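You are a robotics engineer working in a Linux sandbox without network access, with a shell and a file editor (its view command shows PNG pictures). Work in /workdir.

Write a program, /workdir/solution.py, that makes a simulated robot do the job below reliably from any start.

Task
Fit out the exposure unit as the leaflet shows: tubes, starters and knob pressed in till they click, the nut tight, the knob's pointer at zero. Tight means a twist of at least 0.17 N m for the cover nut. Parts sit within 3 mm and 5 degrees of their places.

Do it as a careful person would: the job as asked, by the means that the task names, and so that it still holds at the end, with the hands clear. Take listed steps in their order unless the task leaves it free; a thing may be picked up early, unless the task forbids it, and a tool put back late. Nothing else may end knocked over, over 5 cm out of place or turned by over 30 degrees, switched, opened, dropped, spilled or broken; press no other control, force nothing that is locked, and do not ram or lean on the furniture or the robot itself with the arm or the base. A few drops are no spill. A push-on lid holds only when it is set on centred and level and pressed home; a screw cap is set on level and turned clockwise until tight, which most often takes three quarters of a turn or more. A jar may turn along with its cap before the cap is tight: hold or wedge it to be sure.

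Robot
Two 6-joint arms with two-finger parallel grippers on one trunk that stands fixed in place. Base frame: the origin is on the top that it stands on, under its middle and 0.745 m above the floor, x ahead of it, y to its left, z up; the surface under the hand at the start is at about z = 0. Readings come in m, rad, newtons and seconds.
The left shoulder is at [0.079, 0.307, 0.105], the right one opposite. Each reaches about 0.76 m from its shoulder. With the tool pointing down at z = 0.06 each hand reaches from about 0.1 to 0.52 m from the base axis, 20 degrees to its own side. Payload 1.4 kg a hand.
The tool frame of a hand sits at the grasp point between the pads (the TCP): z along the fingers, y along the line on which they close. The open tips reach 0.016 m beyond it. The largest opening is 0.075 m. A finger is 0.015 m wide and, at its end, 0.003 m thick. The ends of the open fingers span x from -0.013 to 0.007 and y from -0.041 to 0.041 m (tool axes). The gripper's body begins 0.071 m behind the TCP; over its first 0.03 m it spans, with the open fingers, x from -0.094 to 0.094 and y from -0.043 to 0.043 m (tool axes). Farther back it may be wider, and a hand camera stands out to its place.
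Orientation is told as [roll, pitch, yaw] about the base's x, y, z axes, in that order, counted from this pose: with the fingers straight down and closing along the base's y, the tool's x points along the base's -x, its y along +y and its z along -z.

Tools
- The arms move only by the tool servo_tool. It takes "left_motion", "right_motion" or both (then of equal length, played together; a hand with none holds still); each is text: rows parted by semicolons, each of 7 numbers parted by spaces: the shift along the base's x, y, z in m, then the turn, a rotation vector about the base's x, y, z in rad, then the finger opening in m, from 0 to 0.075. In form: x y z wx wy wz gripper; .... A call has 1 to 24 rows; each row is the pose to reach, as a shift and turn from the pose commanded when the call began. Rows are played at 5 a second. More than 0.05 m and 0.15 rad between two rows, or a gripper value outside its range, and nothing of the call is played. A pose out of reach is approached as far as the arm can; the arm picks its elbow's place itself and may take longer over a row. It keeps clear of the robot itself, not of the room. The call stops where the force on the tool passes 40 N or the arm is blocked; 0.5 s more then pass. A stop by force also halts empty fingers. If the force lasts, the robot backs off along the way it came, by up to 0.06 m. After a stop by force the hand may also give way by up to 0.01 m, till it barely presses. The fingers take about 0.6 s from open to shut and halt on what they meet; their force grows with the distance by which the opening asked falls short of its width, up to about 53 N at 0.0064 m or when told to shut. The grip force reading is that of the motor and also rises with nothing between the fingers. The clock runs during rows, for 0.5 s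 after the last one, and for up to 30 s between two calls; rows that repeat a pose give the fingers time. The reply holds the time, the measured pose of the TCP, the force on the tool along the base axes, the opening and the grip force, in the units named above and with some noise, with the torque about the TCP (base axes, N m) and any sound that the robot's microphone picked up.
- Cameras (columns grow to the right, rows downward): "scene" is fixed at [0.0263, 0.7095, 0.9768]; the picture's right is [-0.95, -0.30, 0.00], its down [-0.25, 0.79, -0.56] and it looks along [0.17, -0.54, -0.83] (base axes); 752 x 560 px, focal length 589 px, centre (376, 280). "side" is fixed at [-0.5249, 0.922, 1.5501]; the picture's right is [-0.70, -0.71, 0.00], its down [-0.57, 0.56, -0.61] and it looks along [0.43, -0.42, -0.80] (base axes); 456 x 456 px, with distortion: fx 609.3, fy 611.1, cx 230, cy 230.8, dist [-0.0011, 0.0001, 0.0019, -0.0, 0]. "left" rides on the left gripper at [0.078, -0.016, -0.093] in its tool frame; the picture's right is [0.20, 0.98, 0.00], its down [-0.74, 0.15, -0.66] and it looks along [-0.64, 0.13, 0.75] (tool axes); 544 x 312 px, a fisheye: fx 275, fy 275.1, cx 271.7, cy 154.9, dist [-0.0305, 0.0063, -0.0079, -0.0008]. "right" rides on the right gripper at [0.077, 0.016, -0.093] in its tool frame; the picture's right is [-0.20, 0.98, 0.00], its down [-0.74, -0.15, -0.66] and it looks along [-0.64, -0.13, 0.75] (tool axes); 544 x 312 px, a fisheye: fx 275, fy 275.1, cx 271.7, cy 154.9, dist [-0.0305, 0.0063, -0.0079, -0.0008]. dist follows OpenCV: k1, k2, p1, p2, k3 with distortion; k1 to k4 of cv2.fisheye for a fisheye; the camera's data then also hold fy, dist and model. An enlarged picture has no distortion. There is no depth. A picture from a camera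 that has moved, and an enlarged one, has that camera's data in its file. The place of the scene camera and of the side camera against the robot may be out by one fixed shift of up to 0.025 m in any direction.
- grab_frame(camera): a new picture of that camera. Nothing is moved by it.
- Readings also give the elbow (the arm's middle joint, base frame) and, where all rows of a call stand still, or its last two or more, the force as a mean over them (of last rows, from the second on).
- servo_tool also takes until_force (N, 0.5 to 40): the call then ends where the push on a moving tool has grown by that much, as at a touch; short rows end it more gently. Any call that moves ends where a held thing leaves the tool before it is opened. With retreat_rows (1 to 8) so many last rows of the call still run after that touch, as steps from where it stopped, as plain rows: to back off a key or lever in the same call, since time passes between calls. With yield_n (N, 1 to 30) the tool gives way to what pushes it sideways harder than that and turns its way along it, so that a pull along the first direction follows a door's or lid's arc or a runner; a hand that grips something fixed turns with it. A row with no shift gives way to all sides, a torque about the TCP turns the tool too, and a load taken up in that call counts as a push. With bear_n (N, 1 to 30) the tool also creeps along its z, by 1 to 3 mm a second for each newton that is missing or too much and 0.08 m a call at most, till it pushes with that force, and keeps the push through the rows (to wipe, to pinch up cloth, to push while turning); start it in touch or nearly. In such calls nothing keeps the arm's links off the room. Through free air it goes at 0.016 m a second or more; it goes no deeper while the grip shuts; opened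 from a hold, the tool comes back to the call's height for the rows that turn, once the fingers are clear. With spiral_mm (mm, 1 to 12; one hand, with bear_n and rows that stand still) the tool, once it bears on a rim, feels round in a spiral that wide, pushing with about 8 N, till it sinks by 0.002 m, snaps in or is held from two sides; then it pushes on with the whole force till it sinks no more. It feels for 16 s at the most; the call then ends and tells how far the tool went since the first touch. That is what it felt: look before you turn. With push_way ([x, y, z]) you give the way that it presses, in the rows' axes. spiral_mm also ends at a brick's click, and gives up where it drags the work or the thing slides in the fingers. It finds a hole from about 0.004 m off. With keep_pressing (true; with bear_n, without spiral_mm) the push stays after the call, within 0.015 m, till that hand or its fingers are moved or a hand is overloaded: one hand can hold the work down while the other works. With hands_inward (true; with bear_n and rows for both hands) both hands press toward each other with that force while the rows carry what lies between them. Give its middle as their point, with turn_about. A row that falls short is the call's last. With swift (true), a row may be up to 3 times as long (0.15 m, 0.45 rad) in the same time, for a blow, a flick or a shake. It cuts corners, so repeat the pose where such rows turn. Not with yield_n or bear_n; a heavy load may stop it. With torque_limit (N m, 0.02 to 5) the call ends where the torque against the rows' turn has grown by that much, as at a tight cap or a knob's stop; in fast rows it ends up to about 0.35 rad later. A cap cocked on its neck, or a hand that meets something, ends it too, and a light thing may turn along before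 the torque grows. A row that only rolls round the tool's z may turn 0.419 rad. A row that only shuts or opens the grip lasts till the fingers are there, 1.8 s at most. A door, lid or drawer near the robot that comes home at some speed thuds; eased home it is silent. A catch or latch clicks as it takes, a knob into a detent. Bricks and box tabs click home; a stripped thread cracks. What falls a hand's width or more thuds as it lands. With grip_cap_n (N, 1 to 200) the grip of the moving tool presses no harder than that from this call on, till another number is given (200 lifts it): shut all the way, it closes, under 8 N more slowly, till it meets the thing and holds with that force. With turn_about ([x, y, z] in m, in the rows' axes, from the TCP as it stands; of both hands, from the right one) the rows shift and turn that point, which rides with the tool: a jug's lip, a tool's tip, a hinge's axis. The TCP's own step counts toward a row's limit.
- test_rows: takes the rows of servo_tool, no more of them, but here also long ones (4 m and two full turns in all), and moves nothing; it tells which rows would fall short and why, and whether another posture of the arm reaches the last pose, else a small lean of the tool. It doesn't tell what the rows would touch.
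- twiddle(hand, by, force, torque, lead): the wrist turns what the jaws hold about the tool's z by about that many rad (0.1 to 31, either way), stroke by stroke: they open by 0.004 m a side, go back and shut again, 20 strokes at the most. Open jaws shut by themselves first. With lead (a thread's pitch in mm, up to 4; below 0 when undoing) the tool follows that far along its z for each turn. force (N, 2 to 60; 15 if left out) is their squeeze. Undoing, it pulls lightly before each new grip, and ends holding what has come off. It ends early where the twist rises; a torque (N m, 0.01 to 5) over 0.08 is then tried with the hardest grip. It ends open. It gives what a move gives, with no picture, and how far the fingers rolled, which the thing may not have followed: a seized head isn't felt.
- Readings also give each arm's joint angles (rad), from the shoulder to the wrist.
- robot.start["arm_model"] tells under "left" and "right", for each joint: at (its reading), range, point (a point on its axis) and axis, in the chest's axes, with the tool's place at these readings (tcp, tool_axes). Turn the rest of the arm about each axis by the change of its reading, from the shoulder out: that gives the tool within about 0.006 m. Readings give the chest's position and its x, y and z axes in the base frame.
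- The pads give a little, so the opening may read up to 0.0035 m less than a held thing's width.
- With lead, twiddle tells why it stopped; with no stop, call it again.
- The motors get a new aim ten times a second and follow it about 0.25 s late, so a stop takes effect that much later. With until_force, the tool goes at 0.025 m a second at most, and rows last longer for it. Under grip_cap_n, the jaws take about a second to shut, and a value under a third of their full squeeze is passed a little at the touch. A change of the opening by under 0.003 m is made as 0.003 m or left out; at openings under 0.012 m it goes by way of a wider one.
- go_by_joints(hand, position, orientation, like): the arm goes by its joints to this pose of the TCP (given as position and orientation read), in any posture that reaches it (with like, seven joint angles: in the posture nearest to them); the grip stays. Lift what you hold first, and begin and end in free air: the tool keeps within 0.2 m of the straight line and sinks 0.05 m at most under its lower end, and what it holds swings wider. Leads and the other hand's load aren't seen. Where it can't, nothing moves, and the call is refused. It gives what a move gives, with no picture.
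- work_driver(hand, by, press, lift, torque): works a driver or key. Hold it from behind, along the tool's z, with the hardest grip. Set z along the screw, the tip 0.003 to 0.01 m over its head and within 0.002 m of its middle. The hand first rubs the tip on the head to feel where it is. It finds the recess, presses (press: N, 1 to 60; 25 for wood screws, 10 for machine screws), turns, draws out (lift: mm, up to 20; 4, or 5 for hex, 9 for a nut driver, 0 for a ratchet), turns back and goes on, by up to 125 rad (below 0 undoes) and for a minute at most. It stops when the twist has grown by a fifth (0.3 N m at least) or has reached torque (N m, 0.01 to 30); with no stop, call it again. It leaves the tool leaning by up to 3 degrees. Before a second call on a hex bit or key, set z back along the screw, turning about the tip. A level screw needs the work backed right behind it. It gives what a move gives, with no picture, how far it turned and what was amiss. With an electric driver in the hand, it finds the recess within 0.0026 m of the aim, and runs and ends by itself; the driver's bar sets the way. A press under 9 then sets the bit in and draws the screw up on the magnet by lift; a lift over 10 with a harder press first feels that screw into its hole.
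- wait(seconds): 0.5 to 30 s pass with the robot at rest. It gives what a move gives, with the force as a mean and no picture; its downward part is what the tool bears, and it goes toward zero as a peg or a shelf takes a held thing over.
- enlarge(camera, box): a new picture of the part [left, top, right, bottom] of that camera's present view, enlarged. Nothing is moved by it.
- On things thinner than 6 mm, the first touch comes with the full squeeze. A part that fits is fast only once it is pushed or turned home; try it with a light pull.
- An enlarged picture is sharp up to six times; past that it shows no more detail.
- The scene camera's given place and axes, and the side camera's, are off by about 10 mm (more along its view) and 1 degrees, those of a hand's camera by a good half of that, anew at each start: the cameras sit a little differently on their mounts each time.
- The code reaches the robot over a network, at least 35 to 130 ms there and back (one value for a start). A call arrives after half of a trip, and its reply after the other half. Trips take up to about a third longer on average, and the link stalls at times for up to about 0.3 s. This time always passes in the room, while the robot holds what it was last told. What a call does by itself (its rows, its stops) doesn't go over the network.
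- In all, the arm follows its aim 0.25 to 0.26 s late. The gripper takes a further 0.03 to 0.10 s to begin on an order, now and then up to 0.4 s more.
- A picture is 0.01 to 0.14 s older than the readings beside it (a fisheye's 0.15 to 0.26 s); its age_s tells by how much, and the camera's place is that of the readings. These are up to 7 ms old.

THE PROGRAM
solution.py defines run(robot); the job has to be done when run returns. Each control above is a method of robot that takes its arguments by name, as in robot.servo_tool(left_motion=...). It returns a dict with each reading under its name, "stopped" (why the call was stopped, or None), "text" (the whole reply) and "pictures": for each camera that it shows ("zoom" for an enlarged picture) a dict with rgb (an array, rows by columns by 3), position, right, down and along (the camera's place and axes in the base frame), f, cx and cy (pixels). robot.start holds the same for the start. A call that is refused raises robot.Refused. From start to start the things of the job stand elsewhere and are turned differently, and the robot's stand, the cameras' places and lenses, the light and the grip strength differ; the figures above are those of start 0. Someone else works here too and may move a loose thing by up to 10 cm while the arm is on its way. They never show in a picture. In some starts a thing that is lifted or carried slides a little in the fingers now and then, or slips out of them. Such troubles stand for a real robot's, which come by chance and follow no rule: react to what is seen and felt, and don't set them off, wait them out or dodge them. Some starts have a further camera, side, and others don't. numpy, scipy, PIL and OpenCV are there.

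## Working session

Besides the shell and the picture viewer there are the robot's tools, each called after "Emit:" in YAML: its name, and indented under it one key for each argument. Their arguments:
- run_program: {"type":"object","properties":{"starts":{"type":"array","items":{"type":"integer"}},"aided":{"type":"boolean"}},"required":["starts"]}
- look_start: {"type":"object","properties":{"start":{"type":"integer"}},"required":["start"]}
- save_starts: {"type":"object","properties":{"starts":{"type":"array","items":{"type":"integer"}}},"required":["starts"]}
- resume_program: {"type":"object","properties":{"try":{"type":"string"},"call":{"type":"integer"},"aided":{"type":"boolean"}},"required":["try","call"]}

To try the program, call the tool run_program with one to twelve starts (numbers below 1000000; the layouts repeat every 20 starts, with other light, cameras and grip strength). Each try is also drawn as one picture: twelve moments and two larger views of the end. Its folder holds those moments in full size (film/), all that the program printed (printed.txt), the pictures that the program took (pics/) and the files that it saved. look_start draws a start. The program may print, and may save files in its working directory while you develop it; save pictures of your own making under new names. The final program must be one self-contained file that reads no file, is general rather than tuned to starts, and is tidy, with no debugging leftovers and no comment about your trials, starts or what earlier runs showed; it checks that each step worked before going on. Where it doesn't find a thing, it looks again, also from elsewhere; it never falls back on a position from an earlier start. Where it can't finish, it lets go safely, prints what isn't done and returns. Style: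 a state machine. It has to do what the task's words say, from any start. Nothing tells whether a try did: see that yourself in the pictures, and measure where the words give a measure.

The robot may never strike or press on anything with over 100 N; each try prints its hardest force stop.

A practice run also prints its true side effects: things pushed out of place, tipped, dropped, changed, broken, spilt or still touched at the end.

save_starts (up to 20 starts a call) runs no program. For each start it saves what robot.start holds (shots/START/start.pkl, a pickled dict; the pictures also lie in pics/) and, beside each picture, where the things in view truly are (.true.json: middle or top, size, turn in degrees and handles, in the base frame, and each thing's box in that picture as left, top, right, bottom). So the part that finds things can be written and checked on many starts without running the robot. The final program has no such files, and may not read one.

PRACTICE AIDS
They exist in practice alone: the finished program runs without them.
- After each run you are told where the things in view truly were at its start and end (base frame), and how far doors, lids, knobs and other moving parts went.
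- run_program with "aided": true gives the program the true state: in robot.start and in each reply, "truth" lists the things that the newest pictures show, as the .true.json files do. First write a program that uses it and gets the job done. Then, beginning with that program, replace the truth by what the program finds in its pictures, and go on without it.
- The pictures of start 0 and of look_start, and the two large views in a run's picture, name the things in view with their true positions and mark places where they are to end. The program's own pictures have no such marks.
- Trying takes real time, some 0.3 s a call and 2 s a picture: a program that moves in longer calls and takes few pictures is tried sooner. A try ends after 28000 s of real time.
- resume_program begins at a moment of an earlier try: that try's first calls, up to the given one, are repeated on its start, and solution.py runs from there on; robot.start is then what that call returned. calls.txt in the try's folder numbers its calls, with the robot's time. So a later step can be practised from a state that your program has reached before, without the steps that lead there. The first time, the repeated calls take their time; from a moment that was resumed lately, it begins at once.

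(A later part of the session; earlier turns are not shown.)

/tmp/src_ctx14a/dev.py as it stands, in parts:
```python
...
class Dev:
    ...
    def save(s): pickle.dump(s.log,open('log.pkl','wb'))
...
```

Emit:
run_program:
  starts: [120,127,129,132,134,135,138,139,123,126,133,137]
  aided: true

```text
start 120: the program ran to its end; ended at 1600 s after 683 calls; force stops 0; side effects: none; picture: runs/027_start120/film.png
truly, at the start (base frame, m): reflector middle [0.472, -0.3, 0.021], turned -106.0 degrees; timer cover middle [0.39, -0.117, 0.022], turned -90.0 degrees; framed pane middle [0.506, 0.464, 0.018], turned -87.0 degrees; cover nut middle [0.177, -0.223, 0.017], turned 39.0 degrees; timer knob middle [0.198, -0.288, 0.018], turned -22.0 degrees; ultraviolet tube middle [0.166, 0.425, 0.028], turned -90.0 degrees; lamp starter middle [0.289, -0.208, 0.02], turned -168.0 degrees; ultraviolet tube middle [0.202, 0.425, 0.028], turned -90.0 degrees; lamp starter middle [0.245, -0.229, 0.027], turned -90.0 degrees; ultraviolet tube middle [0.238, 0.425, 0.028], turned -90.0 degrees; lamp starter middle [0.248, -0.268, 0.02], turned -114.0 degrees; ultraviolet tube middle [0.274, 0.425, 0.028], turned -90.0 degrees; lamp starter middle [0.233, -0.361, 0.02], turned 162.0 degrees; tube rest middle [0.22, 0.425, 0.018], turned -90.0 degrees; exposure unit job board middle [0.42, 0.1, 0.005], turned -90.0 degrees; exposure unit middle [0.33, 0.1, 0.042], turned -90.0 degrees
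truly, at the end (base frame, m): reflector middle [0.329, 0.142, 0.027], turned -90.0 degrees; timer cover middle [0.329, -0.021, 0.069], turned -90.0 degrees; framed pane middle [0.33, 0.142, 0.065], turned 90.0 degrees; cover nut middle [0.33, -0.022, 0.072], turned -143.0 degrees; timer knob middle [0.273, -0.021, 0.073], turned -89.0 degrees; ultraviolet tube middle [0.359, 0.141, 0.037], turned 90.0 degrees; lamp starter middle [0.306, -0.022, 0.035], turned -155.0 degrees; ultraviolet tube middle [0.301, 0.141, 0.037], turned 90.0 degrees; lamp starter middle [0.261, -0.022, 0.035], turned -150.0 degrees; ultraviolet tube middle [0.263, 0.141, 0.037], turned 90.0 degrees; lamp starter middle [0.399, -0.022, 0.035], turned -169.0 degrees; ultraviolet tube middle [0.397, 0.141, 0.037], turned 90.0 degrees; lamp starter middle [0.354, -0.022, 0.035], turned -172.0 degrees; tube rest middle [0.219, 0.425, 0.018], turned -90.0 degrees; exposure unit middle [0.33, 0.1, 0.042], turned -90.0 degrees
Setback: the starter is not where it was.
Setback: the nut is not where it was.
The exposure unit is fitted out.
calls 683 t 1600 cpu 242 mem 199

start 127: the program ran to its end; ended at 1564 s after 673 calls; force stops 0; side effects: none; picture: runs/027_start127/film.png
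truly, at the start (base frame, m): reflector middle [0.485, -0.359, 0.021], turned 150.0 degrees; timer cover middle [0.44, -0.167, 0.022], turned -90.0 degrees; framed pane middle [0.497, 0.429, 0.018], turned -163.0 degrees; cover nut middle [0.175, -0.063, 0.01], turned -33.0 degrees; timer knob middle [0.235, -0.325, 0.018], turned -160.0 degrees; ultraviolet tube middle [0.216, 0.375, 0.028], turned -90.0 degrees; lamp starter middle [0.263, -0.215, 0.02], turned 134.0 degrees; ultraviolet tube middle [0.252, 0.375, 0.028], turned -90.0 degrees; lamp starter middle [0.313, -0.279, 0.02], turned 67.0 degrees; ultraviolet tube middle [0.288, 0.375, 0.028], turned -90.0 degrees; lamp starter middle [0.295, -0.333, 0.027], turned -90.0 degrees; ultraviolet tube middle [0.324, 0.375, 0.028], turned -90.0 degrees; lamp starter middle [0.284, -0.379, 0.02], turned 108.0 degrees; tube rest middle [0.27, 0.375, 0.018], turned -90.0 degrees; exposure unit middle [0.38, 0.05, 0.042], turned -90.0 degrees; exposure unit job board middle [0.47, 0.05, 0.005], turned -90.0 degrees
truly, at the end (base frame, m): reflector middle [0.379, 0.092, 0.027], turned -90.0 degrees; timer cover middle [0.379, -0.072, 0.069], turned -90.0 degrees; framed pane middle [0.381, 0.09, 0.065], turned 90.0 degrees; cover nut middle [0.38, -0.072, 0.072], turned 99.0 degrees; timer knob middle [0.323, -0.072, 0.073], turned -89.0 degrees; ultraviolet tube middle [0.447, 0.091, 0.037], turned 90.0 degrees; ultraviolet tube middle [0.313, 0.091, 0.037], turned 90.0 degrees; lamp starter middle [0.449, -0.072, 0.035], turned -179.0 degrees; ultraviolet tube middle [0.409, 0.091, 0.037], turned 90.0 degrees; lamp starter middle [0.311, -0.072, 0.035], turned -135.0 degrees; ultraviolet tube middle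 [0.351, 0.091, 0.037], turned 90.0 degrees; lamp starter middle [0.404, -0.072, 0.035], turned -43.0 degrees; tube rest middle [0.27, 0.375, 0.018], turned -90.0 degrees; exposure unit middle [0.38, 0.05, 0.042], turned -90.0 degrees
Setback: the right arm was stopped: stopped in row 7 (right hand): the held thing left the tool; the commanded pose is now the measured one.
Setback: the nut is not where it was.
The exposure unit is fitted out.
calls 673 t 1564 cpu 213 mem 208

start 129: the program ran to its end; ended at 1548 s after 658 calls; force stops 0; side effects: none; picture: runs/027_start129/film.png
truly, at the start (base frame, m): reflector middle [0.503, -0.334, 0.021], turned -97.0 degrees; timer cover middle [0.44, -0.167, 0.022], turned -90.0 degrees; framed pane middle [0.506, 0.451, 0.018], turned -166.0 degrees; cover nut middle [0.203, -0.161, 0.017], turned 140.0 degrees; timer knob middle [0.241, -0.295, 0.018], turned -145.0 degrees; ultraviolet tube middle [0.216, 0.375, 0.028], turned -90.0 degrees; lamp starter middle [0.26, -0.161, 0.02], turned -169.0 degrees; ultraviolet tube middle [0.252, 0.375, 0.028], turned -90.0 degrees; lamp starter middle [0.337, -0.241, 0.02], turned -154.0 degrees; ultraviolet tube middle [0.288, 0.375, 0.028], turned -90.0 degrees; lamp starter middle [0.295, -0.333, 0.027], turned -90.0 degrees; ultraviolet tube middle [0.324, 0.375, 0.028], turned -90.0 degrees; lamp starter middle [0.26, -0.38, 0.02], turned 117.0 degrees; tube rest middle [0.27, 0.375, 0.018], turned -90.0 degrees; exposure unit middle [0.38, 0.05, 0.042], turned -90.0 degrees; exposure unit job board middle [0.47, 0.05, 0.005], turned -90.0 degrees
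truly, at the end (base frame, m): reflector middle [0.381, 0.093, 0.027], turned -90.0 degrees; timer cover middle [0.379, -0.071, 0.069], turned -90.0 degrees; framed pane middle [0.381, 0.091, 0.065], turned 90.0 degrees; cover nut middle [0.38, -0.072, 0.072], turned -13.0 degrees; timer knob middle [0.323, -0.071, 0.073], turned -90.0 degrees; ultraviolet tube middle [0.313, 0.091, 0.037], turned 90.0 degrees; lamp starter middle [0.449, -0.072, 0.035], turned 180.0 degrees; ultraviolet tube middle [0.447, 0.091, 0.037], turned 90.0 degrees; lamp starter middle [0.404, -0.072, 0.035], turned 170.0 degrees; ultraviolet tube middle [0.351, 0.091, 0.037], turned 90.0 degrees; lamp starter middle [0.311, -0.072, 0.035], turned -150.0 degrees; ultraviolet tube middle [0.409, 0.091, 0.037], turned 90.0 degrees; lamp starter middle [0.356, -0.072, 0.035], turned -179.0 degrees; tube rest middle [0.269, 0.375, 0.018], turned -90.0 degrees; exposure unit middle [0.38, 0.05, 0.042], turned -90.0 degrees; exposure unit job board middle [0.47, 0.05, 0.005], turned -90.0 degrees
The exposure unit is fitted out.
calls 658 t 1548 cpu 203 mem 202

start 132: the program ran to its end; ended at 1707 s after 724 calls; force stops 0; side effects: none; picture: runs/027_start132/film.png
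truly, at the start (base frame, m): reflector middle [0.389, -0.3, 0.021], turned -96.0 degrees; timer cover middle [0.39, -0.117, 0.022], turned -90.0 degrees; framed pane middle [0.457, 0.51, 0.018], turned -23.0 degrees; cover nut middle [0.162, -0.219, 0.017], turned 125.0 degrees; timer knob middle [0.139, -0.323, 0.018], turned -9.0 degrees; ultraviolet tube middle [0.166, 0.425, 0.028], turned -90.0 degrees; lamp starter middle [0.211, -0.104, 0.02], turned 73.0 degrees; ultraviolet tube middle [0.202, 0.425, 0.028], turned -90.0 degrees; lamp starter middle [0.219, -0.228, 0.02], turned 55.0 degrees; ultraviolet tube middle [0.238, 0.425, 0.028], turned -90.0 degrees; lamp starter middle [0.245, -0.283, 0.027], turned -90.0 degrees; ultraviolet tube middle [0.274, 0.425, 0.028], turned -90.0 degrees; lamp starter middle [0.202, -0.34, 0.02], turned 173.0 degrees; tube rest middle [0.22, 0.425, 0.018], turned -90.0 degrees; exposure unit middle [0.33, 0.1, 0.042], turned -90.0 degrees; exposure unit job board middle [0.42, 0.1, 0.005], turned -90.0 degrees
truly, at the end (base frame, m): reflector middle [0.33, 0.142, 0.027], turned -90.0 degrees; timer cover middle [0.33, -0.021, 0.069], turned -90.0 degrees; framed pane middle [0.331, 0.142, 0.065], turned -90.0 degrees; cover nut middle [0.33, -0.022, 0.072], turned 136.0 degrees; timer knob middle [0.274, -0.021, 0.073], turned -91.0 degrees; ultraviolet tube middle [0.397, 0.141, 0.037], turned 90.0 degrees; lamp starter middle [0.399, -0.022, 0.035], turned -63.0 degrees; ultraviolet tube middle [0.359, 0.141, 0.037], turned 90.0 degrees; lamp starter middle [0.306, -0.022, 0.035], turned -177.0 degrees; ultraviolet tube middle [0.301, 0.141, 0.037], turned 90.0 degrees; lamp starter middle [0.261, -0.022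, 0.035], turned -44.0 degrees; ultraviolet tube middle [0.263, 0.141, 0.037], turned 90.0 degrees; lamp starter middle [0.354, -0.022, 0.035], turned 93.0 degrees; tube rest middle [0.22, 0.425, 0.018], turned -90.0 degrees; exposure unit middle [0.33, 0.1, 0.042], turned -90.0 degrees; exposure unit job board middle [0.42, 0.1, 0.005], turned -90.0 degrees
Setback: the starter is not where it was.
The exposure unit is fitted out.
calls 724 t 1707 cpu 230 mem 203

start 134: the program ran to its end; ended at 1564 s after 673 calls; force stops 0; side effects: none; picture: runs/027_start134/film.png
truly, at the start (base frame, m): reflector middle [0.44, -0.295, 0.021], turned 61.0 degrees; timer cover middle [0.39, -0.117, 0.022], turned -90.0 degrees; framed pane middle [0.44, 0.486, 0.018], turned 69.0 degrees; cover nut middle [0.217, -0.129, 0.017], turned 88.0 degrees; timer knob middle [0.162, -0.246, 0.018], turned -68.0 degrees; ultraviolet tube middle [0.166, 0.425, 0.028], turned -90.0 degrees; lamp starter middle [0.265, -0.153, 0.02], turned 169.0 degrees; ultraviolet tube middle [0.202, 0.425, 0.028], turned -90.0 degrees; lamp starter middle [0.281, -0.205, 0.02], turned 149.0 degrees; ultraviolet tube middle [0.238, 0.425, 0.028], turned -90.0 degrees; lamp starter middle [0.236, -0.307, 0.02], turned 114.0 degrees; ultraviolet tube middle [0.274, 0.425, 0.028], turned -90.0 degrees; lamp starter middle [0.24, -0.357, 0.02], turned 174.0 degrees; tube rest middle [0.22, 0.425, 0.018], turned -90.0 degrees; exposure unit middle [0.33, 0.1, 0.042], turned -90.0 degrees; exposure unit job board middle [0.42, 0.1, 0.005], turned -90.0 degrees
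truly, at the end (base frame, m): reflector middle [0.33, 0.142, 0.027], turned 90.0 degrees; timer cover middle [0.329, -0.022, 0.069], turned -90.0 degrees; framed pane middle [0.33, 0.141, 0.065], turned -90.0 degrees; cover nut middle [0.33, -0.022, 0.072], turned -23.0 degrees; timer knob middle [0.273, -0.022, 0.073], turned -89.0 degrees; ultraviolet tube middle [0.359, 0.141, 0.037], turned 90.0 degrees; lamp starter middle [0.354, -0.022, 0.035], turned -141.0 degrees; ultraviolet tube middle [0.397, 0.141, 0.037], turned 90.0 degrees; lamp starter middle [0.306, -0.022, 0.035], turned 175.0 degrees; ultraviolet tube middle [0.263, 0.141, 0.037], turned 90.0 degrees; lamp starter middle [0.399, -0.022, 0.035], turned -170.0 degrees; ultraviolet tube middle [0.301, 0.141, 0.037], turned 90.0 degrees; lamp starter middle [0.261, -0.022, 0.035], turned -170.0 degrees; tube rest middle [0.22, 0.425, 0.018], turned -90.0 degrees; exposure unit middle [0.33, 0.1, 0.042], turned -90.0 degrees; exposure unit job board middle [0.42, 0.1, 0.005], turned -90.0 degrees
The exposure unit is fitted out.
calls 673 t 1564 cpu 229 mem 196

start 135: the program ran to its end; ended at 1675 s after 750 calls; force stops 0; side effects: none; picture: runs/027_start135/film.png
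truly, at the start (base frame, m): reflector middle [0.458, -0.184, 0.021], turned 94.0 degrees; timer cover middle [0.44, 0.033, 0.022], turned -90.0 degrees; framed pane middle [0.462, 0.586, 0.018], turned -90.0 degrees; cover nut middle [0.172, 0.034, 0.011], turned 91.0 degrees; timer knob middle [0.236, -0.094, 0.018], turned 156.0 degrees; ultraviolet tube middle [0.216, 0.575, 0.028], turned -90.0 degrees; lamp starter middle [0.251, 0.036, 0.02], turned -140.0 degrees; ultraviolet tube middle [0.252, 0.575, 0.028], turned -90.0 degrees; lamp starter middle [0.295, -0.079, 0.027], turned -90.0 degrees; ultraviolet tube middle [0.288, 0.575, 0.028], turned -90.0 degrees; lamp starter middle [0.295, -0.133, 0.027], turned -90.0 degrees; ultraviolet tube middle [0.324, 0.575, 0.028], turned -90.0 degrees; lamp starter middle [0.284, -0.183, 0.02], turned -84.0 degrees; exposure unit middle [0.38, 0.25, 0.042], turned -90.0 degrees; exposure unit job board middle [0.47, 0.25, 0.005], turned -90.0 degrees; exposure unit leaflet middle [0.651, 0.25, 0.142], turned -90.0 degrees
truly, at the end (base frame, m): reflector middle [0.381, 0.292, 0.027], turned 90.0 degrees; timer cover middle [0.379, 0.128, 0.069], turned -90.0 degrees; framed pane middle [0.381, 0.292, 0.065], turned -90.0 degrees; cover nut middle [0.38, 0.128, 0.072], turned -124.0 degrees; timer knob middle [0.323, 0.128, 0.073], turned -92.0 degrees; ultraviolet tube middle [0.409, 0.291, 0.037], turned 90.0 degrees; lamp starter middle [0.449, 0.128, 0.035], turned 76.0 degrees; ultraviolet tube middle [0.447, 0.291, 0.037], turned 90.0 degrees; lamp starter middle [0.311, 0.128, 0.035], turned -75.0 degrees; ultraviolet tube middle [0.351, 0.291, 0.037], turned 90.0 degrees; lamp starter middle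 [0.356, 0.128, 0.035], turned -61.0 degrees; ultraviolet tube middle [0.313, 0.291, 0.037], turned 90.0 degrees; lamp starter middle [0.404, 0.128, 0.035], turned -45.0 degrees; tube rest middle [0.271, 0.575, 0.018], turned -90.0 degrees; exposure unit middle [0.38, 0.25, 0.042], turned -90.0 degrees; exposure unit job board middle [0.47, 0.25, 0.005], turned -90.0 degrees
Setback: the tube is not where it was.
Setback: the nut is not where it was.
The exposure unit is fitted out.
calls 750 t 1675 cpu 228 mem 326

start 138: the program ran to its end; ended at 1847 s after 802 calls; force stops 0; side effects: none; picture: runs/027_start138/film.png
truly, at the start (base frame, m): reflector middle [0.431, -0.345, 0.021], turned -64.0 degrees; timer cover middle [0.39, -0.117, 0.022], turned -90.0 degrees; framed pane middle [0.412, 0.436, 0.018], turned -90.0 degrees; cover nut middle [0.147, -0.224, 0.017], turned -165.0 degrees; timer knob middle [0.185, -0.275, 0.018], turned -160.0 degrees; ultraviolet tube middle [0.166, 0.425, 0.028], turned -90.0 degrees; lamp starter middle [0.204, -0.152, 0.02], turned 138.0 degrees; ultraviolet tube middle [0.202, 0.425, 0.028], turned -90.0 degrees; lamp starter middle [0.267, -0.174, 0.02], turned -3.0 degrees; ultraviolet tube middle [0.238, 0.425, 0.028], turned -90.0 degrees; lamp starter middle [0.274, -0.252, 0.02], turned -122.0 degrees; ultraviolet tube middle [0.274, 0.425, 0.028], turned -90.0 degrees; lamp starter middle [0.264, -0.326, 0.02], turned 85.0 degrees; tube rest middle [0.22, 0.425, 0.018], turned -90.0 degrees; exposure unit middle [0.33, 0.1, 0.042], turned -90.0 degrees; exposure unit job board middle [0.42, 0.1, 0.005], turned -90.0 degrees
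truly, at the end (base frame, m): reflector middle [0.329, 0.142, 0.027], turned 90.0 degrees; timer cover middle [0.33, -0.021, 0.069], turned -90.0 degrees; framed pane middle [0.331, 0.142, 0.065], turned 90.0 degrees; cover nut middle [0.33, -0.022, 0.072], turned -90.0 degrees; timer knob middle [0.274, -0.021, 0.073], turned -91.0 degrees; ultraviolet tube middle [0.263, 0.141, 0.037], turned 90.0 degrees; lamp starter middle [0.261, -0.022, 0.035], turned -105.0 degrees; ultraviolet tube middle [0.359, 0.141, 0.037], turned 90.0 degrees; lamp starter middle [0.354, -0.022, 0.035], turned -163.0 degrees; ultraviolet tube middle [0.397, 0.141, 0.037], turned 90.0 degrees; lamp starter middle [0.399, -0.022, 0.035], turned 47.0 degrees; ultraviolet tube middle [0.301, 0.141, 0.037], turned 90.0 degrees; lamp starter middle [0.306, -0.022, 0.035], turned 179.0 degrees; tube rest middle [0.22, 0.425, 0.018], turned -90.0 degrees; exposure unit middle [0.33, 0.1, 0.042], turned -90.0 degrees; exposure unit job board middle [0.42, 0.1, 0.005], turned -90.0 degrees
Setback: the right arm was stopped: stopped in row 11 (right hand): the held thing left the tool; the commanded pose is now the measured one.
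Setback: the starter is not where it was.
Setback: the nut is not where it was.
The exposure unit is fitted out.
calls 802 t 1847 cpu 264 mem 200

start 139: the program ran to its end; ended at 1729 s after 731 calls; force stops 0; side effects: none; picture: runs/027_start139/film.png
truly, at the start (base frame, m): reflector middle [0.463, -0.196, 0.021], turned 88.0 degrees; timer cover middle [0.178, 0.03, 0.021], turned -165.0 degrees; framed pane middle [0.504, 0.651, 0.018], turned -72.0 degrees; cover nut middle [0.164, -0.103, 0.011], turned 88.0 degrees; timer knob middle [0.25, -0.148, 0.018], turned 57.0 degrees; ultraviolet tube middle [0.216, 0.575, 0.028], turned -90.0 degrees; lamp starter middle [0.29, 0.005, 0.02], turned 167.0 degrees; ultraviolet tube middle [0.252, 0.575, 0.028], turned -90.0 degrees; lamp starter middle [0.267, -0.059, 0.02], turned -122.0 degrees; ultraviolet tube middle [0.288, 0.575, 0.028], turned -90.0 degrees; lamp starter middle [0.295, -0.133, 0.027], turned -90.0 degrees; ultraviolet tube middle [0.324, 0.575, 0.028], turned -90.0 degrees; lamp starter middle [0.295, -0.187, 0.027], turned -90.0 degrees; exposure unit middle [0.38, 0.25, 0.042], turned -90.0 degrees; exposure unit job board middle [0.47, 0.25, 0.005], turned -90.0 degrees; exposure unit leaflet middle [0.651, 0.25, 0.142], turned -90.0 degrees
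truly, at the end (base frame, m): reflector middle [0.381, 0.291, 0.027], turned -90.0 degrees; timer cover middle [0.38, 0.128, 0.069], turned -90.0 degrees; framed pane middle [0.38, 0.291, 0.065], turned -90.0 degrees; cover nut middle [0.38, 0.128, 0.072], turned -146.0 degrees; timer knob middle [0.324, 0.128, 0.073], turned -91.0 degrees; ultraviolet tube middle [0.409, 0.291, 0.037], turned -90.0 degrees; lamp starter middle [0.449, 0.128, 0.035], turned -61.0 degrees; ultraviolet tube middle [0.313, 0.291, 0.037], turned 90.0 degrees; lamp starter middle [0.404, 0.128, 0.035], turned -2.0 degrees; ultraviolet tube middle [0.447, 0.291, 0.037], turned 90.0 degrees; lamp starter middle [0.356, 0.128, 0.035], turned -62.0 degrees; ultraviolet tube middle [0.351, 0.291, 0.037], turned 90.0 degrees; lamp starter middle [0.311, 0.128, 0.035], turned -166.0 degrees; tube rest middle [0.27, 0.575, 0.018], turned -90.0 degrees; exposure unit middle [0.38, 0.25, 0.042], turned -90.0 degrees; exposure unit job board middle [0.47, 0.25, 0.005], turned -90.0 degrees
Setback: the starter is not where it was.
Setback: the right arm was stopped: stopped in row 9 (right hand): the held thing left the tool; the commanded pose is now the measured one.
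The exposure unit is fitted out.
calls 731 t 1729 cpu 231 mem 326

start 123: the program ran to its end; ended at 1583 s after 723 calls; force stops 0; side effects: none; picture: runs/027_start123/film.png
truly, at the start (base frame, m): reflector middle [0.45, -0.155, 0.021], turned -54.0 degrees; timer cover middle [0.44, 0.033, 0.022], turned -90.0 degrees; framed pane middle [0.503, 0.646, 0.018], turned -69.0 degrees; cover nut middle [0.169, -0.039, 0.011], turned 85.0 degrees; timer knob middle [0.24, -0.166, 0.018], turned -173.0 degrees; ultraviolet tube middle [0.216, 0.575, 0.028], turned -90.0 degrees; lamp starter middle [0.274, 0.048, 0.02], turned 152.0 degrees; ultraviolet tube middle [0.252, 0.575, 0.028], turned -90.0 degrees; lamp starter middle [0.295, -0.079, 0.027], turned -90.0 degrees; ultraviolet tube middle [0.288, 0.575, 0.028], turned -90.0 degrees; lamp starter middle [0.295, -0.133, 0.027], turned -90.0 degrees; ultraviolet tube middle [0.324, 0.575, 0.028], turned -90.0 degrees; lamp starter middle [0.285, -0.196, 0.02], turned 49.0 degrees; exposure unit middle [0.38, 0.25, 0.042], turned -90.0 degrees; exposure unit job board middle [0.47, 0.25, 0.005], turned -90.0 degrees; exposure unit leaflet middle [0.651, 0.25, 0.142], turned -90.0 degrees
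truly, at the end (base frame, m): reflector middle [0.382, 0.291, 0.027], turned -90.0 degrees; timer cover middle [0.381, 0.128, 0.069], turned -90.0 degrees; framed pane middle [0.381, 0.292, 0.065], turned -90.0 degrees; cover nut middle [0.38, 0.128, 0.072], turned 2.0 degrees; timer knob middle [0.325, 0.128, 0.073], turned -90.0 degrees; ultraviolet tube middle [0.313, 0.291, 0.037], turned 90.0 degrees; lamp starter middle [0.404, 0.128, 0.035], turned 167.0 degrees; ultraviolet tube middle [0.409, 0.291, 0.037], turned 90.0 degrees; lamp starter middle [0.311, 0.128, 0.035], turned -44.0 degrees; ultraviolet tube middle [0.447, 0.291, 0.037], turned 90.0 degrees; lamp starter middle [0.356, 0.128, 0.035], turned -61.0 degrees; ultraviolet tube middle [0.351, 0.291, 0.037], turned 90.0 degrees; lamp starter middle [0.449, 0.128, 0.035], turned -178.0 degrees; tube rest middle [0.27, 0.575, 0.018], turned -90.0 degrees; exposure unit middle [0.38, 0.25, 0.042], turned -90.0 degrees; exposure unit job board middle [0.47, 0.25, 0.005], turned -90.0 degrees
Setback: the left arm was stopped: stopped in row 7 (left hand): the held thing left the tool; the commanded pose is now the measured one.
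The exposure unit is fitted out.
calls 723 t 1583 cpu 204 mem 190

start 126: the program ran to its end; ended at 1690 s after 739 calls; force stops 0; side effects: none; picture: runs/027_start126/film.png
truly, at the start (base frame, m): reflector middle [0.452, -0.167, 0.021], turned 54.0 degrees; timer cover middle [0.39, 0.033, 0.022], turned -90.0 degrees; framed pane middle [0.439, 0.615, 0.018], turned -4.0 degrees; cover nut middle [0.158, -0.027, 0.017], turned -172.0 degrees; timer knob middle [0.185, -0.125, 0.018], turned -160.0 degrees; ultraviolet tube middle [0.166, 0.575, 0.028], turned -90.0 degrees; lamp starter middle [0.251, 0.037, 0.02], turned 136.0 degrees; ultraviolet tube middle [0.202, 0.575, 0.028], turned -90.0 degrees; lamp starter middle [0.278, -0.057, 0.02], turned 72.0 degrees; ultraviolet tube middle [0.238, 0.575, 0.028], turned -90.0 degrees; lamp starter middle [0.253, -0.191, 0.02], turned 88.0 degrees; ultraviolet tube middle [0.274, 0.575, 0.028], turned -90.0 degrees; lamp starter middle [0.201, -0.292, 0.011], turned -87.0 degrees; exposure unit job board middle [0.42, 0.25, 0.005], turned -90.0 degrees; exposure unit middle [0.33, 0.25, 0.042], turned -90.0 degrees; exposure unit leaflet middle [0.601, 0.25, 0.142], turned -90.0 degrees
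truly, at the end (base frame, m): reflector middle [0.332, 0.292, 0.027], turned -90.0 degrees; timer cover middle [0.33, 0.127, 0.069], turned -90.0 degrees; framed pane middle [0.33, 0.292, 0.065], turned -90.0 degrees; cover nut middle [0.33, 0.128, 0.072], turned -161.0 degrees; timer knob middle [0.274, 0.127, 0.073], turned -89.0 degrees; ultraviolet tube middle [0.263, 0.291, 0.037], turned 90.0 degrees; ultraviolet tube middle [0.359, 0.291, 0.037], turned 90.0 degrees; ultraviolet tube middle [0.397, 0.291, 0.037], turned 90.0 degrees; lamp starter middle [0.306, 0.128, 0.035], turned -60.0 degrees; ultraviolet tube middle [0.301, 0.291, 0.037], turned -90.0 degrees; lamp starter middle [0.261, 0.128, 0.035], turned -175.0 degrees; tube rest middle [0.22, 0.575, 0.018], turned -90.0 degrees; exposure unit middle [0.33, 0.25, 0.042], turned -90.0 degrees; exposure unit job board middle [0.42, 0.25, 0.005], turned -90.0 degrees; exposure unit leaflet middle [0.601, 0.25, 0.142], turned -90.0 degrees
Setback: the right arm was stopped: stopped in row 9 (right hand): the held thing left the tool; the commanded pose is now the measured one.
The exposure unit is fitted out.
calls 739 t 1690 cpu 237 mem 327

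start 133: the program ran to its end; ended at 1722 s after 743 calls; force stops 0; side effects: none; picture: runs/027_start133/film.png
truly, at the start (base frame, m): reflector middle [0.485, -0.279, 0.021], turned -179.0 degrees; timer cover middle [0.39, -0.117, 0.022], turned -90.0 degrees; framed pane middle [0.471, 0.472, 0.018], turned -14.0 degrees; cover nut middle [0.155, -0.224, 0.017], turned -178.0 degrees; timer knob middle [0.152, -0.275, 0.018], turned 80.0 degrees; ultraviolet tube middle [0.166, 0.425, 0.028], turned -90.0 degrees; lamp starter middle [0.201, -0.137, 0.02], turned -141.0 degrees; ultraviolet tube middle [0.202, 0.425, 0.028], turned -90.0 degrees; lamp starter middle [0.254, -0.182, 0.02], turned 72.0 degrees; ultraviolet tube middle [0.238, 0.425, 0.028], turned -90.0 degrees; lamp starter middle [0.207, -0.336, 0.02], turned 12.0 degrees; ultraviolet tube middle [0.274, 0.425, 0.028], turned -90.0 degrees; lamp starter middle [0.28, -0.362, 0.02], turned -164.0 degrees; tube rest middle [0.22, 0.425, 0.018], turned -90.0 degrees; exposure unit middle [0.33, 0.1, 0.042], turned -90.0 degrees; exposure unit job board middle [0.42, 0.1, 0.005], turned -90.0 degrees
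truly, at the end (base frame, m): reflector middle [0.33, 0.142, 0.027], turned -90.0 degrees; timer cover middle [0.33, -0.021, 0.069], turned -90.0 degrees; framed pane middle [0.329, 0.141, 0.065], turned -90.0 degrees; cover nut middle [0.33, -0.022, 0.072], turned -40.0 degrees; timer knob middle [0.274, -0.021, 0.073], turned -91.0 degrees; ultraviolet tube middle [0.359, 0.141, 0.037], turned 90.0 degrees; lamp starter middle [0.306, -0.022, 0.035], turned 171.0 degrees; ultraviolet tube middle [0.263, 0.141, 0.037], turned 90.0 degrees; lamp starter middle [0.261, -0.022, 0.035], turned -170.0 degrees; ultraviolet tube middle [0.397, 0.141, 0.037], turned 90.0 degrees; lamp starter middle [0.399, -0.022, 0.035], turned 179.0 degrees; ultraviolet tube middle [0.301, 0.141, 0.037], turned 90.0 degrees; lamp starter middle [0.354, -0.022, 0.035], turned 174.0 degrees; tube rest middle [0.22, 0.425, 0.018], turned -90.0 degrees; exposure unit middle [0.33, 0.1, 0.042], turned -90.0 degrees; exposure unit job board middle [0.42, 0.1, 0.005], turned -90.0 degrees
Setback: the nut is not where it was.
Setback: the nut is not where it was.
Setback: the nut is not where it was.
The exposure unit is fitted out.
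calls 743 t 1722 cpu 255 mem 200

start 137: the program ran to its end; ended at 1882 s after 785 calls; force stops 0; side effects: none; picture: runs/027_start137/film.png
truly, at the start (base frame, m): reflector middle [0.485, -0.187, 0.021], turned 145.0 degrees; timer cover middle [0.44, 0.033, 0.022], turned -90.0 degrees; framed pane middle [0.462, 0.586, 0.018], turned -90.0 degrees; cover nut middle [0.195, -0.09, 0.017], turned 92.0 degrees; timer knob middle [0.241, -0.135, 0.018], turned -67.0 degrees; ultraviolet tube middle [0.216, 0.575, 0.028], turned -90.0 degrees; lamp starter middle [0.298, -0.038, 0.02], turned -143.0 degrees; ultraviolet tube middle [0.252, 0.575, 0.028], turned -90.0 degrees; lamp starter middle [0.295, -0.079, 0.027], turned -90.0 degrees; ultraviolet tube middle [0.288, 0.575, 0.028], turned -90.0 degrees; lamp starter middle [0.311, -0.149, 0.02], turned 44.0 degrees; ultraviolet tube middle [0.324, 0.575, 0.028], turned -90.0 degrees; lamp starter middle [0.323, -0.19, 0.02], turned -5.0 degrees; exposure unit middle [0.38, 0.25, 0.042], turned -90.0 degrees; exposure unit job board middle [0.47, 0.25, 0.005], turned -90.0 degrees; exposure unit leaflet middle [0.651, 0.25, 0.142], turned -90.0 degrees
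truly, at the end (base frame, m): reflector middle [0.381, 0.292, 0.027], turned 90.0 degrees; timer cover middle [0.381, 0.128, 0.069], turned -90.0 degrees; framed pane middle [0.381, 0.292, 0.065], turned -90.0 degrees; cover nut middle [0.38, 0.128, 0.072], turned 174.0 degrees; timer knob middle [0.325, 0.129, 0.073], turned -91.0 degrees; ultraviolet tube middle [0.409, 0.291, 0.037], turned -90.0 degrees; lamp starter middle [0.356, 0.128, 0.035], turned -14.0 degrees; ultraviolet tube middle [0.313, 0.291, 0.037], turned 90.0 degrees; lamp starter middle [0.311, 0.128, 0.035], turned -45.0 degrees; ultraviolet tube middle [0.447, 0.291, 0.037], turned 90.0 degrees; lamp starter middle [0.449, 0.128, 0.035], turned 166.0 degrees; ultraviolet tube middle [0.351, 0.291, 0.037], turned 90.0 degrees; lamp starter middle [0.404, 0.128, 0.035], turned 163.0 degrees; tube rest middle [0.27, 0.575, 0.018], turned -90.0 degrees; exposure unit middle [0.38, 0.25, 0.042], turned -90.0 degrees; exposure unit job board middle [0.47, 0.25, 0.005], turned -90.0 degrees
Setback: the left arm was stopped: stopped in row 8 (left hand): the held thing left the tool; the commanded pose is now the measured one.
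The exposure unit is fitted out.
calls 785 t 1882 cpu 225 mem 327
```

```bash
cd /workdir; for n in 120 127 135 138 133; do echo == $n; grep -n "NOTE nut\|STATE fetch.* nut \|fit f.*_nut\|TROUBLE\|MARKS nut" runs/027_start$n/log.txt | awk '/STATE fetch.* nut/{f=1} /NOTE nut/||f' | cut -d: -f2- | cut -c1-170 | head -22; done
```

```text
== 120
[36]  NOTE nut (-152.2 -324.1 8.0) up 1.00 sup 0.81 shown 1.00 truth-est (-0.8 1.1 -0.0) yaw 39.0 tilt 0
[463] STATE fetch t 1021 cpu 185 nut right cost 1.1 (-152.2 -324.1 8.0) -> (0.0 -122.0 67.0) grip (-3.7 0.0 11.2) z [ 0.3929 -0.1053 -0.9135]
[466]   fit f0466_146_nut sup 0.60 n 90 moved (-0.1 0.7 0.1)(-0.3 -1.9 -0.0) pri (10.9 10.9 2.3) post (0.1 0.1 0.5)
[469]   fit f0469_147_nut sup 0.47 n 95 moved (-1.0 0.5 0.2)(-0.8 0.5 -0.2) pri (2.1 2.2 0.9) post (0.1 0.1 0.4)
[469] TROUBLE Trouble('the nut is not where it was')
[480]  NOTE nut (-152.4 -326.5 8.0) up 1.00 sup 0.74 shown 1.00 truth-est (-0.6 3.5 -0.0) yaw 39.0 tilt 0
[480] STATE fetch t 1060 cpu 191 nut right cost 1.2 (-152.4 -326.5 8.0) -> (0.0 -122.0 67.0) grip (3.7 0.0 11.2) z [ 0.3929 -0.1053 -0.9135]
[485]   fit f0485_149_nut sup 0.72 n 89 moved (-1.9 3.3 0.0)(0.1 0.8 -0.0) pri (10.9 10.8 2.3) post (0.1 0.1 0.5)
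[488]   fit f0488_150_nut sup 0.65 n 95 moved (-0.1 0.1 -0.2)(0.1 -0.2 -0.0) pri (2.1 1.8 0.9) post (0.1 0.1 0.3)
[493]   fit f0493_151_nut sup 0.72 n 73 moved (0.2 -0.4 -0.3)(-0.3 -0.6 -0.0) pri (0.7 0.7 1.0) post (0.1 0.1 0.3)
[500]   fit f0500_154_nut sup 0.69 n 67 moved (-0.4 0.2 0.1)(0.1 0.5 -0.0) pri (1.0 0.4 1.0) post (0.1 0.1 0.3)
[502]   fit f0502_156_nut sup 0.59 n 66 moved (-0.3 0.2 0.2)(0.3 0.7 0.0) pri (1.0 0.4 1.0) post (0.2 0.1 0.3)
[614]   fit f0614_159_nut sup 0.61 n 107 moved (-0.3 0.1 0.1)(0.1 0.7 -0.0) pri (3.0 3.0 3.0) post (0.1 0.3 0.4)
== 127
[35]  NOTE nut (-209.0 -111.6 -1.0) up 1.00 sup 0.73 shown 1.00 truth-est (4.0 -1.4 2.0) yaw -33.0 tilt 15
[451] STATE fetch t 967 cpu 174 nut right cost 2.6 (-209.0 -111.6 -1.0) -> (0.0 -122.0 67.0) grip (0.0 0.0 12.0) z [ 0.  0. -1.]
[454]   fit f0454_144_nut sup 0.30 n 104 moved (3.0 -1.2 0.8)(-0.1 -1.3 0.0) pri (8.9 9.0 1.9) post (0.3 0.1 0.5)
[454] TROUBLE Trouble('the nut is not where it was')
[460]  NOTE nut (-205.4 -114.9 0.5) up 0.97 sup 0.74 shown 1.00 truth-est (0.4 1.9 0.5) yaw -33.0 tilt 15
[460] STATE fetch t 985 cpu 178 nut left cost 2.6 (-205.4 -114.9 0.5) -> (0.0 -122.0 67.0) grip (3.7 0.0 11.2) z [ 0.3522 -0.2034 -0.9135]
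[463]   fit f0463_146_nut sup 0.74 n 113 moved (-0.8 1.0 1.4)(0.6 -0.8 0.0) pri (5.0 5.8 4.1) post (0.3 0.1 0.4)
[466]   fit f0466_147_nut sup 0.67 n 127 moved (0.2 -0.8 0.1)(-0.1 -0.2 -0.0) pri (2.8 3.2 1.1) post (0.3 0.1 0.3)
[470]   fit f0470_148_nut sup 0.80 n 86 moved (-0.3 0.1 0.3)(-0.2 -1.0 -0.0) pri (1.0 0.3 1.0) post (0.2 0.1 0.2)
[476]   fit f0476_151_nut sup 0.81 n 75 moved (0.2 -0.2 0.4)(0.5 0.8 0.0) pri (0.9 0.6 1.0) post (0.3 0.1 0.2)
[478]   fit f0478_153_nut sup 0.76 n 75 moved (0.5 -0.3 0.4)(0.3 0.6 0.0) pri (0.9 0.6 1.0) post (0.4 0.2 0.1)
[611]   fit f0611_156_nut sup 0.65 n 108 moved (-0.4 0.1 0.1)(-0.1 0.7 -0.0) pri (3.0 3.0 3.0) post (0.1 0.3 0.3)
== 135
[34]  NOTE nut (-208.6 -217.4 2.8) up 0.00 sup 0.73 shown 1.00 truth-est (0.6 1.4 -0.8) yaw 91.0 tilt 90
[489] STATE fetch t 1040 cpu 179 nut right cost 16.1 (-208.6 -217.4 2.8) -> (-58.1 -437.2 11.8) grip (10.8 0.0 0.7) z [ 0.0458 -0.2028 -0.9781]
[494]   fit f0494_146_nut sup 0.62 n 159 moved (-0.7 1.3 0.9)(0.0 -0.2 -0.3) pri (11.2 11.4 2.5) post (0.3 0.1 0.4)
[497]   fit f0497_147_nut sup 0.55 n 180 moved (-0.2 -0.1 -0.3)(-0.0 0.1 0.0) pri (3.3 3.8 1.2) post (0.3 0.1 0.3)
[502]   fit f0502_148_nut sup 0.72 n 141 moved (0.1 0.1 0.3)(0.0 -0.3 0.3) pri (1.0 0.3 1.0) post (0.3 0.1 0.3)
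[506]   fit f0506_149_nut sup 0.66 n 141 moved (-0.1 0.0 0.2)(0.2 0.0 0.2) pri (0.4 1.0 1.0) post (0.1 0.3 0.3)
[511] STATE fetch t 1098 cpu 187 nut right cost 7.8 (-58.2 -437.7 11.8) -> (-124.2 -405.3 8.9) grip (-8.8 0.0 9.6) z [ 0.0543  0.7173 -0.6947]
[515]   fit f0515_150_nut sup 0.77 n 81 moved (-1.8 -0.1 -1.4)(-0.4 -0.1 -0.1) pri (5.2 4.5 1.1) post (0.1 0.1 0.6)
[518]   fit f0518_151_nut sup 0.70 n 88 moved (0.5 0.8 0.3)(0.4 0.1 -0.0) pri (3.0 2.3 1.0) post (0.1 0.1 0.4)
[522]   fit f0522_152_nut sup 0.82 n 54 moved (0.1 -0.7 -0.7)(-0.4 -0.1 0.2) pri (0.4 1.0 1.0) post (0.1 0.1 0.5)
[525]   fit f0525_153_nut sup 0.83 n 54 moved (0.1 0.7 0.7)(0.4 -0.1 0.0) pri (0.3 1.0 1.0) post (0.1 0.5 0.2)
[530] STATE fetch t 1139 cpu 191 nut left cost 0.2 (-124.8 -401.9 8.0) -> (0.0 -122.0 67.0) grip (-3.7 0.0 11.2) z [ 0.4067  0.     -0.9135]
[536]   fit f0536_154_nut sup 0.71 n 108 moved (-3.6 2.6 -0.1)(0.3 -0.3 -0.0) pri (10.9 10.8 2.2) post (0.0 0.3 0.3)
[539]   fit f0539_155_nut sup 0.02 n 128 moved (1.8 3.3 -1.4)(-0.1 0.0 0.0) pri (2.4 1.9 1.0) post (0.2 0.8 0.6)
[539] TROUBLE Trouble('the nut is not where it was')
[548]  NOTE nut (-72.6 -384.3 8.0) up 1.00 sup 0.75 shown 1.00 truth-est (2.6 0.3 -0.0) yaw -73.0 tilt 0
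[548] STATE fetch t 1175 cpu 196 nut left cost 0.3 (-72.6 -384.3 8.0) -> (0.0 -122.0 67.0) grip (3.7 0.0 11.2) z [ 0.3522 -0.2034 -0.9135]
[550]   fit f0550_157_nut sup 0.69 n 105 moved (1.9 0.1 -0.1)(-0.2 -0.0 0.0) pri (4.3 4.1 1.2) post (0.3 0.1 0.3)
[553]   fit f0553_158_nut sup 0.66 n 130 moved (0.6 -0.3 -0.0)(-0.1 0.2 0.0) pri (2.0 1.8 1.0) post (0.3 0.1 0.2)
[560]   fit f0560_159_nut sup 0.80 n 90 moved (-0.7 0.1 -0.0)(0.5 2.0 0.1) pri (1.0 0.4 1.0) post (0.2 0.1 0.1)
[564]   fit f0564_162_nut sup 0.81 n 78 moved (-0.9 0.5 0.1)(1.0 1.6 0.0) pri (0.9 0.6 1.0) post (0.3 0.1 0.2)
[566]   fit f0566_164_nut sup 0.84 n 79 moved (-0.9 0.4 0.6)(1.0 1.5 -0.0) pri (0.9 0.6 1.0) post (0.2 0.1 0.3)
== 138
[35]  NOTE nut (-182.8 -325.1 8.0) up 1.00 sup 0.77 shown 1.00 truth-est (-0.2 1.1 -0.0) yaw -165.0 tilt 0
[563] STATE fetch t 1230 cpu 211 nut right cost 10.6 (-182.8 -325.1 8.0) -> (-105.6 -273.2 8.0) grip (4.8 0.0 10.6) z [ 0.3911 -0.3576 -0.848 ]
[566]   fit f0566_153_nut sup 0.69 n 64 moved (-0.4 0.4 -2.0)(1.3 -0.3 0.2) pri (10.9 10.9 2.4) post (0.2 0.1 0.6)
[569]   fit f0569_154_nut sup 0.73 n 84 moved (-0.0 -0.0 0.7)(0.1 -0.0 -0.0) pri (2.1 2.2 1.0) post (0.1 0.1 0.3)
[575]   fit f0575_155_nut sup 0.72 n 71 moved (0.2 0.1 0.4)(-1.4 0.2 -0.0) pri (0.4 1.0 1.0) post (0.1 0.0 0.3)
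[578]   fit f0578_156_nut sup 0.62 n 71 moved (-0.0 0.2 0.1)(-0.8 -1.1 -0.0) pri (0.8 0.7 1.0) post (0.0 0.1 0.4)
[583] STATE fetch t 1272 cpu 216 nut right cost 0.1 (-105.4 -275.6 8.0) -> (0.0 -122.0 67.0) grip (2.5 0.0 11.7) z [ 0.2387  0.1378 -0.9613]
[588]   fit f0588_157_nut sup 0.02 n 104 moved (10.5 -1.2 0.4)(0.1 0.0 0.0) pri (4.2 4.1 0.8) post (0.6 0.4 0.8)
[588] TROUBLE Trouble('the nut is not where it was')
[597]  NOTE nut (-138.3 -212.8 8.0) up 1.00 sup 0.73 shown 1.00 truth-est (1.3 1.8 -0.0) yaw -101.0 tilt 0
[597] STATE fetch t 1302 cpu 220 nut right cost 0.1 (-138.3 -212.8 8.0) -> (0.0 -122.0 67.0) grip (2.5 0.0 11.7) z [ 0.2387  0.1378 -0.9613]
[602]   fit f0602_159_nut sup 0.65 n 104 moved (0.8 2.1 -1.0)(0.2 0.0 -0.0) pri (9.4 9.4 2.0) post (0.3 0.1 0.3)
[605]   fit f0605_160_nut sup 0.62 n 112 moved (0.6 -0.6 0.4)(-0.1 -0.0 0.0) pri (1.8 1.9 0.8) post (0.2 0.1 0.2)
[609]   fit f0609_161_nut sup 0.77 n 84 moved (0.0 -0.1 0.4)(0.9 0.1 0.0) pri (1.0 0.4 1.0) post (0.2 0.1 0.2)
[614]   fit f0614_164_nut sup 0.81 n 75 moved (-0.1 -0.1 0.6)(0.5 0.4 0.0) pri (0.9 0.6 1.0) post (0.3 0.1 0.2)
[616]   fit f0616_166_nut sup 0.76 n 75 moved (-0.0 -0.0 0.4)(0.1 0.2 0.1) pri (0.9 0.6 1.0) post (0.4 0.2 0.1)
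[725]   fit f0725_169_nut sup 0.61 n 104 moved (-0.5 0.4 -0.3)(0.2 -0.1 -0.0) pri (3.0 3.0 3.0) post (0.1 0.4 0.4)
== 133
[36]  NOTE nut (-175.9 -324.8 8.0) up 1.00 sup 0.83 shown 1.00 truth-est (0.9 0.8 -0.0) yaw -178.0 tilt 0
[466] STATE fetch t 1011 cpu 188 nut right cost 9.8 (-175.9 -324.8 8.0) -> (-76.1 -338.0 8.0) grip (4.8 0.0 10.6) z [-0.0453  0.528  -0.848 ]
[469]   fit f0469_143_nut sup 0.72 n 71 moved (1.1 -0.3 -0.1)(3.9 -3.2 -0.0) pri (10.9 10.9 2.4) post (0.1 0.1 0.5)
[472]   fit f0472_144_nut sup 0.41 n 88 moved (-0.1 0.2 -0.3)(-0.5 0.5 -0.0) pri (2.1 2.2 0.9) post (0.1 0.1 0.4)
[472] TROUBLE Trouble('the nut is not where it was')
[483]  NOTE nut (-177.8 -323.2 8.0) up 1.00 sup 0.77 shown 1.00 truth-est (2.8 -0.8 -0.0) yaw -178.0 tilt 0
[483] STATE fetch t 1050 cpu 195 nut right cost 9.9 (-177.8 -323.2 8.0) -> (-81.6 -375.0 8.0) grip (4.8 0.0 10.6) z [ 0.104   0.5196 -0.848 ]
[487]   fit f0487_146_nut sup 0.78 n 82 moved (2.9 -1.8 -0.2)(3.3 -4.1 0.0) pri (10.9 10.9 2.3) post (0.1 0.1 0.5)
[490]   fit f0490_147_nut sup 0.38 n 87 moved (-0.2 0.3 -0.3)(-0.4 0.4 -0.0) pri (2.1 2.2 0.9) post (0.1 0.1 0.4)
[490] TROUBLE Trouble('the nut is not where it was')
[500]  NOTE nut (-178.1 -323.4 8.0) up 1.00 sup 0.78 shown 1.00 truth-est (3.1 -0.6 -0.0) yaw -178.0 tilt 0
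[500] STATE fetch t 1096 cpu 202 nut right cost 10.0 (-178.1 -323.4 8.0) -> (-110.0 -265.1 8.0) grip (-4.8 0.0 10.6) z [-0.1752  0.5001 -0.848 ]
[504]   fit f0504_149_nut sup 0.78 n 82 moved (3.1 -1.5 -0.1)(3.6 -3.9 0.0) pri (10.9 10.9 2.3) post (0.1 0.1 0.5)
[507]   fit f0507_150_nut sup 0.38 n 89 moved (-0.2 0.3 -0.4)(-0.4 0.5 -0.0) pri (2.1 2.2 0.9) post (0.1 0.1 0.4)
[507] TROUBLE Trouble('the nut is not where it was')
[516]  NOTE nut (-177.5 -325.8 8.0) up 1.00 sup 0.82 shown 1.00 truth-est (2.5 1.8 -0.0) yaw -178.0 tilt 0
[516] STATE fetch t 1136 cpu 210 nut right cost 10.0 (-177.5 -325.8 8.0) -> (-112.7 -260.4 8.0) grip (4.8 0.0 10.6) z [-0.1348  0.5125 -0.848 ]
[522]   fit f0522_152_nut sup 0.64 n 77 moved (1.5 0.2 -0.9)(-0.2 0.8 -0.0) pri (10.9 10.9 2.3) post (0.2 0.1 0.5)
[525]   fit f0525_153_nut sup 0.65 n 86 moved (-0.0 0.4 0.5)(0.1 -1.0 -0.0) pri (2.2 2.1 1.0) post (0.1 0.1 0.3)
[531]   fit f0531_154_nut sup 0.65 n 75 moved (0.2 0.0 0.2)(-0.1 0.0 -0.0) pri (0.7 0.7 1.0) post (0.1 0.0 0.3)
[536]   fit f0536_155_nut sup 0.69 n 76 moved (-0.1 -0.2 0.3)(-0.0 0.2 -0.0) pri (0.4 1.0 1.0) post (0.1 0.1 0.3)
[541] STATE fetch t 1195 cpu 216 nut right cost 0.5 (-113.6 -259.4 8.0) -> (0.0 -122.0 67.0) grip (-2.5 0.0 11.7) z [ 0.2662  0.0713 -0.9613]
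```

```bash
cd /workdir && python3 - <<'EOF'
from PIL import Image
import glob
fs=['runs/027_start133/f0469_143_nut.jpg','runs/027_start133/f0472_144_nut.jpg','runs/027_start133/f0490_147_nut.jpg','runs/027_start120/f0469_147_nut.jpg','runs/027_start127/f0454_144_nut.jpg','runs/027_start133/f0525_153_nut.jpg']
W=Image.new('RGB',(1500,1000))
for k,f in enumerate(fs):
    im=Image.open(f); w,h=im.size; im=im.crop((w*.2,h*.2,w*.8,h*.8)).resize((500,500)); W.paste(im,(k%3*500,k//3*500))
W.save('/tmp/v.png')
EOF
grep -n "def likeness" -A32 src/b_vision.py; grep -n "def painted" -A28 src/b_vision.py
```

```text
347:def likeness(view, shape, T, others):
348-    """How far the picture has the shape's paints where the shape should show, and how much of it is in sight."""
349-    eye, uv = view.T[:3, 3], np.clip(view.project(apply(T, shape.points)), -view.size, 2 * view.size)
350-    uv = np.stack(np.meshgrid(*np.linspace(uv.min(0), uv.max(0), 48).T), -1).reshape(-1, 2)
351-    rays = view.rays(uv)
352-    depth, paint, _ = cast([(shape, T)], eye, rays)
353-    shown = (depth < cast([*others, *view.cover], eye, rays)[0] + 0.002) & view.inside(uv) & np.isfinite(depth)
354-    masks, counts = view.painted(), np.bincount(paint[shown], minlength=HAND)
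355-    counts[STEEL] *= counts[STEEL] == counts.sum()
356-    shares = [masks[p][view.pixels(uv[shown & (paint == p)])].mean() for p in masks if counts[p]]
357-    weights = [np.sqrt(counts[p]) for p in masks if counts[p]]
358-    return np.average(shares, weights=weights) if shares else 0.0, shown.sum() / max(np.isfinite(depth).sum(), 1)
79:    def painted(self):
80-        """For each paint, which pixels could have it."""
81-        r, g, b = np.log(cv2.GaussianBlur(self.rgb, (0, 0), 0.7) + 8.0).transpose(2, 0, 1)
82-        red, blue, light = r - g, b - g, np.exp(g - np.percentile(g, 85))
83-        grey = (np.abs(red + 0.02) < 0.08) & (np.abs(blue - 0.025) < 0.11)
84-        soft = cv2.GaussianBlur(self.rgb.astype(np.float32), (0, 0), 0.9)
85-        lead = soft[..., 1:2] - soft + 128
86-        greener = np.minimum(lead - cv2.medianBlur(np.clip(lead, 0, 255).astype(np.uint8), 25), lead - 126)[..., ::2].min(2) > 5
87-        return {BLUE: (red < -0.08) & (blue > 0.1), WHITE: (red > -0.2) & (red < 0.4) & (np.abs(blue) < 0.17),
88-                BLACK: grey & (light < 0.75), STEEL: grey | (light > 1.3), GREEN: (red < -0.25) & (blue < -0.08) | greener,
89-                RED: red > 0.5, VIOLET: (blue > 0.1) & (red > 0.14 - blue) & (red > -0.08) | self.blown,
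90-                BRASS: (blue < -0.3 - red) & (red > -0.05) & (red < 0.45)}
91-
92-    def pixel_size(self, p):
93-        return norm(p - self.T[:3, 3], axis=-1) / self.f[0]
94-
95-    def slope(self, blur):
96-        """Colour gradients (rows, columns, direction, channel), scaled to read as the height of a step."""
97-        if blur not in self.slopes:
98-            soft = cv2.GaussianBlur(self.channels, (0, 0), blur)
99-            both = [cv2.Sobel(soft, cv2.CV_32F, dx, 1 - dx, ksize=1) for dx in (1, 0)]
100-            self.slopes = {blur: np.stack(both, 2) * (1.25 * blur)}
101-        return self.slopes[blur]
102-
103-
104-def box(x0, x1, y0, y1, z0, z1, paint):
105-    return wedge(z0, (x0, x1, y0, y1), z1, (x0, x1, y0, y1), paint)
106-
107-
```

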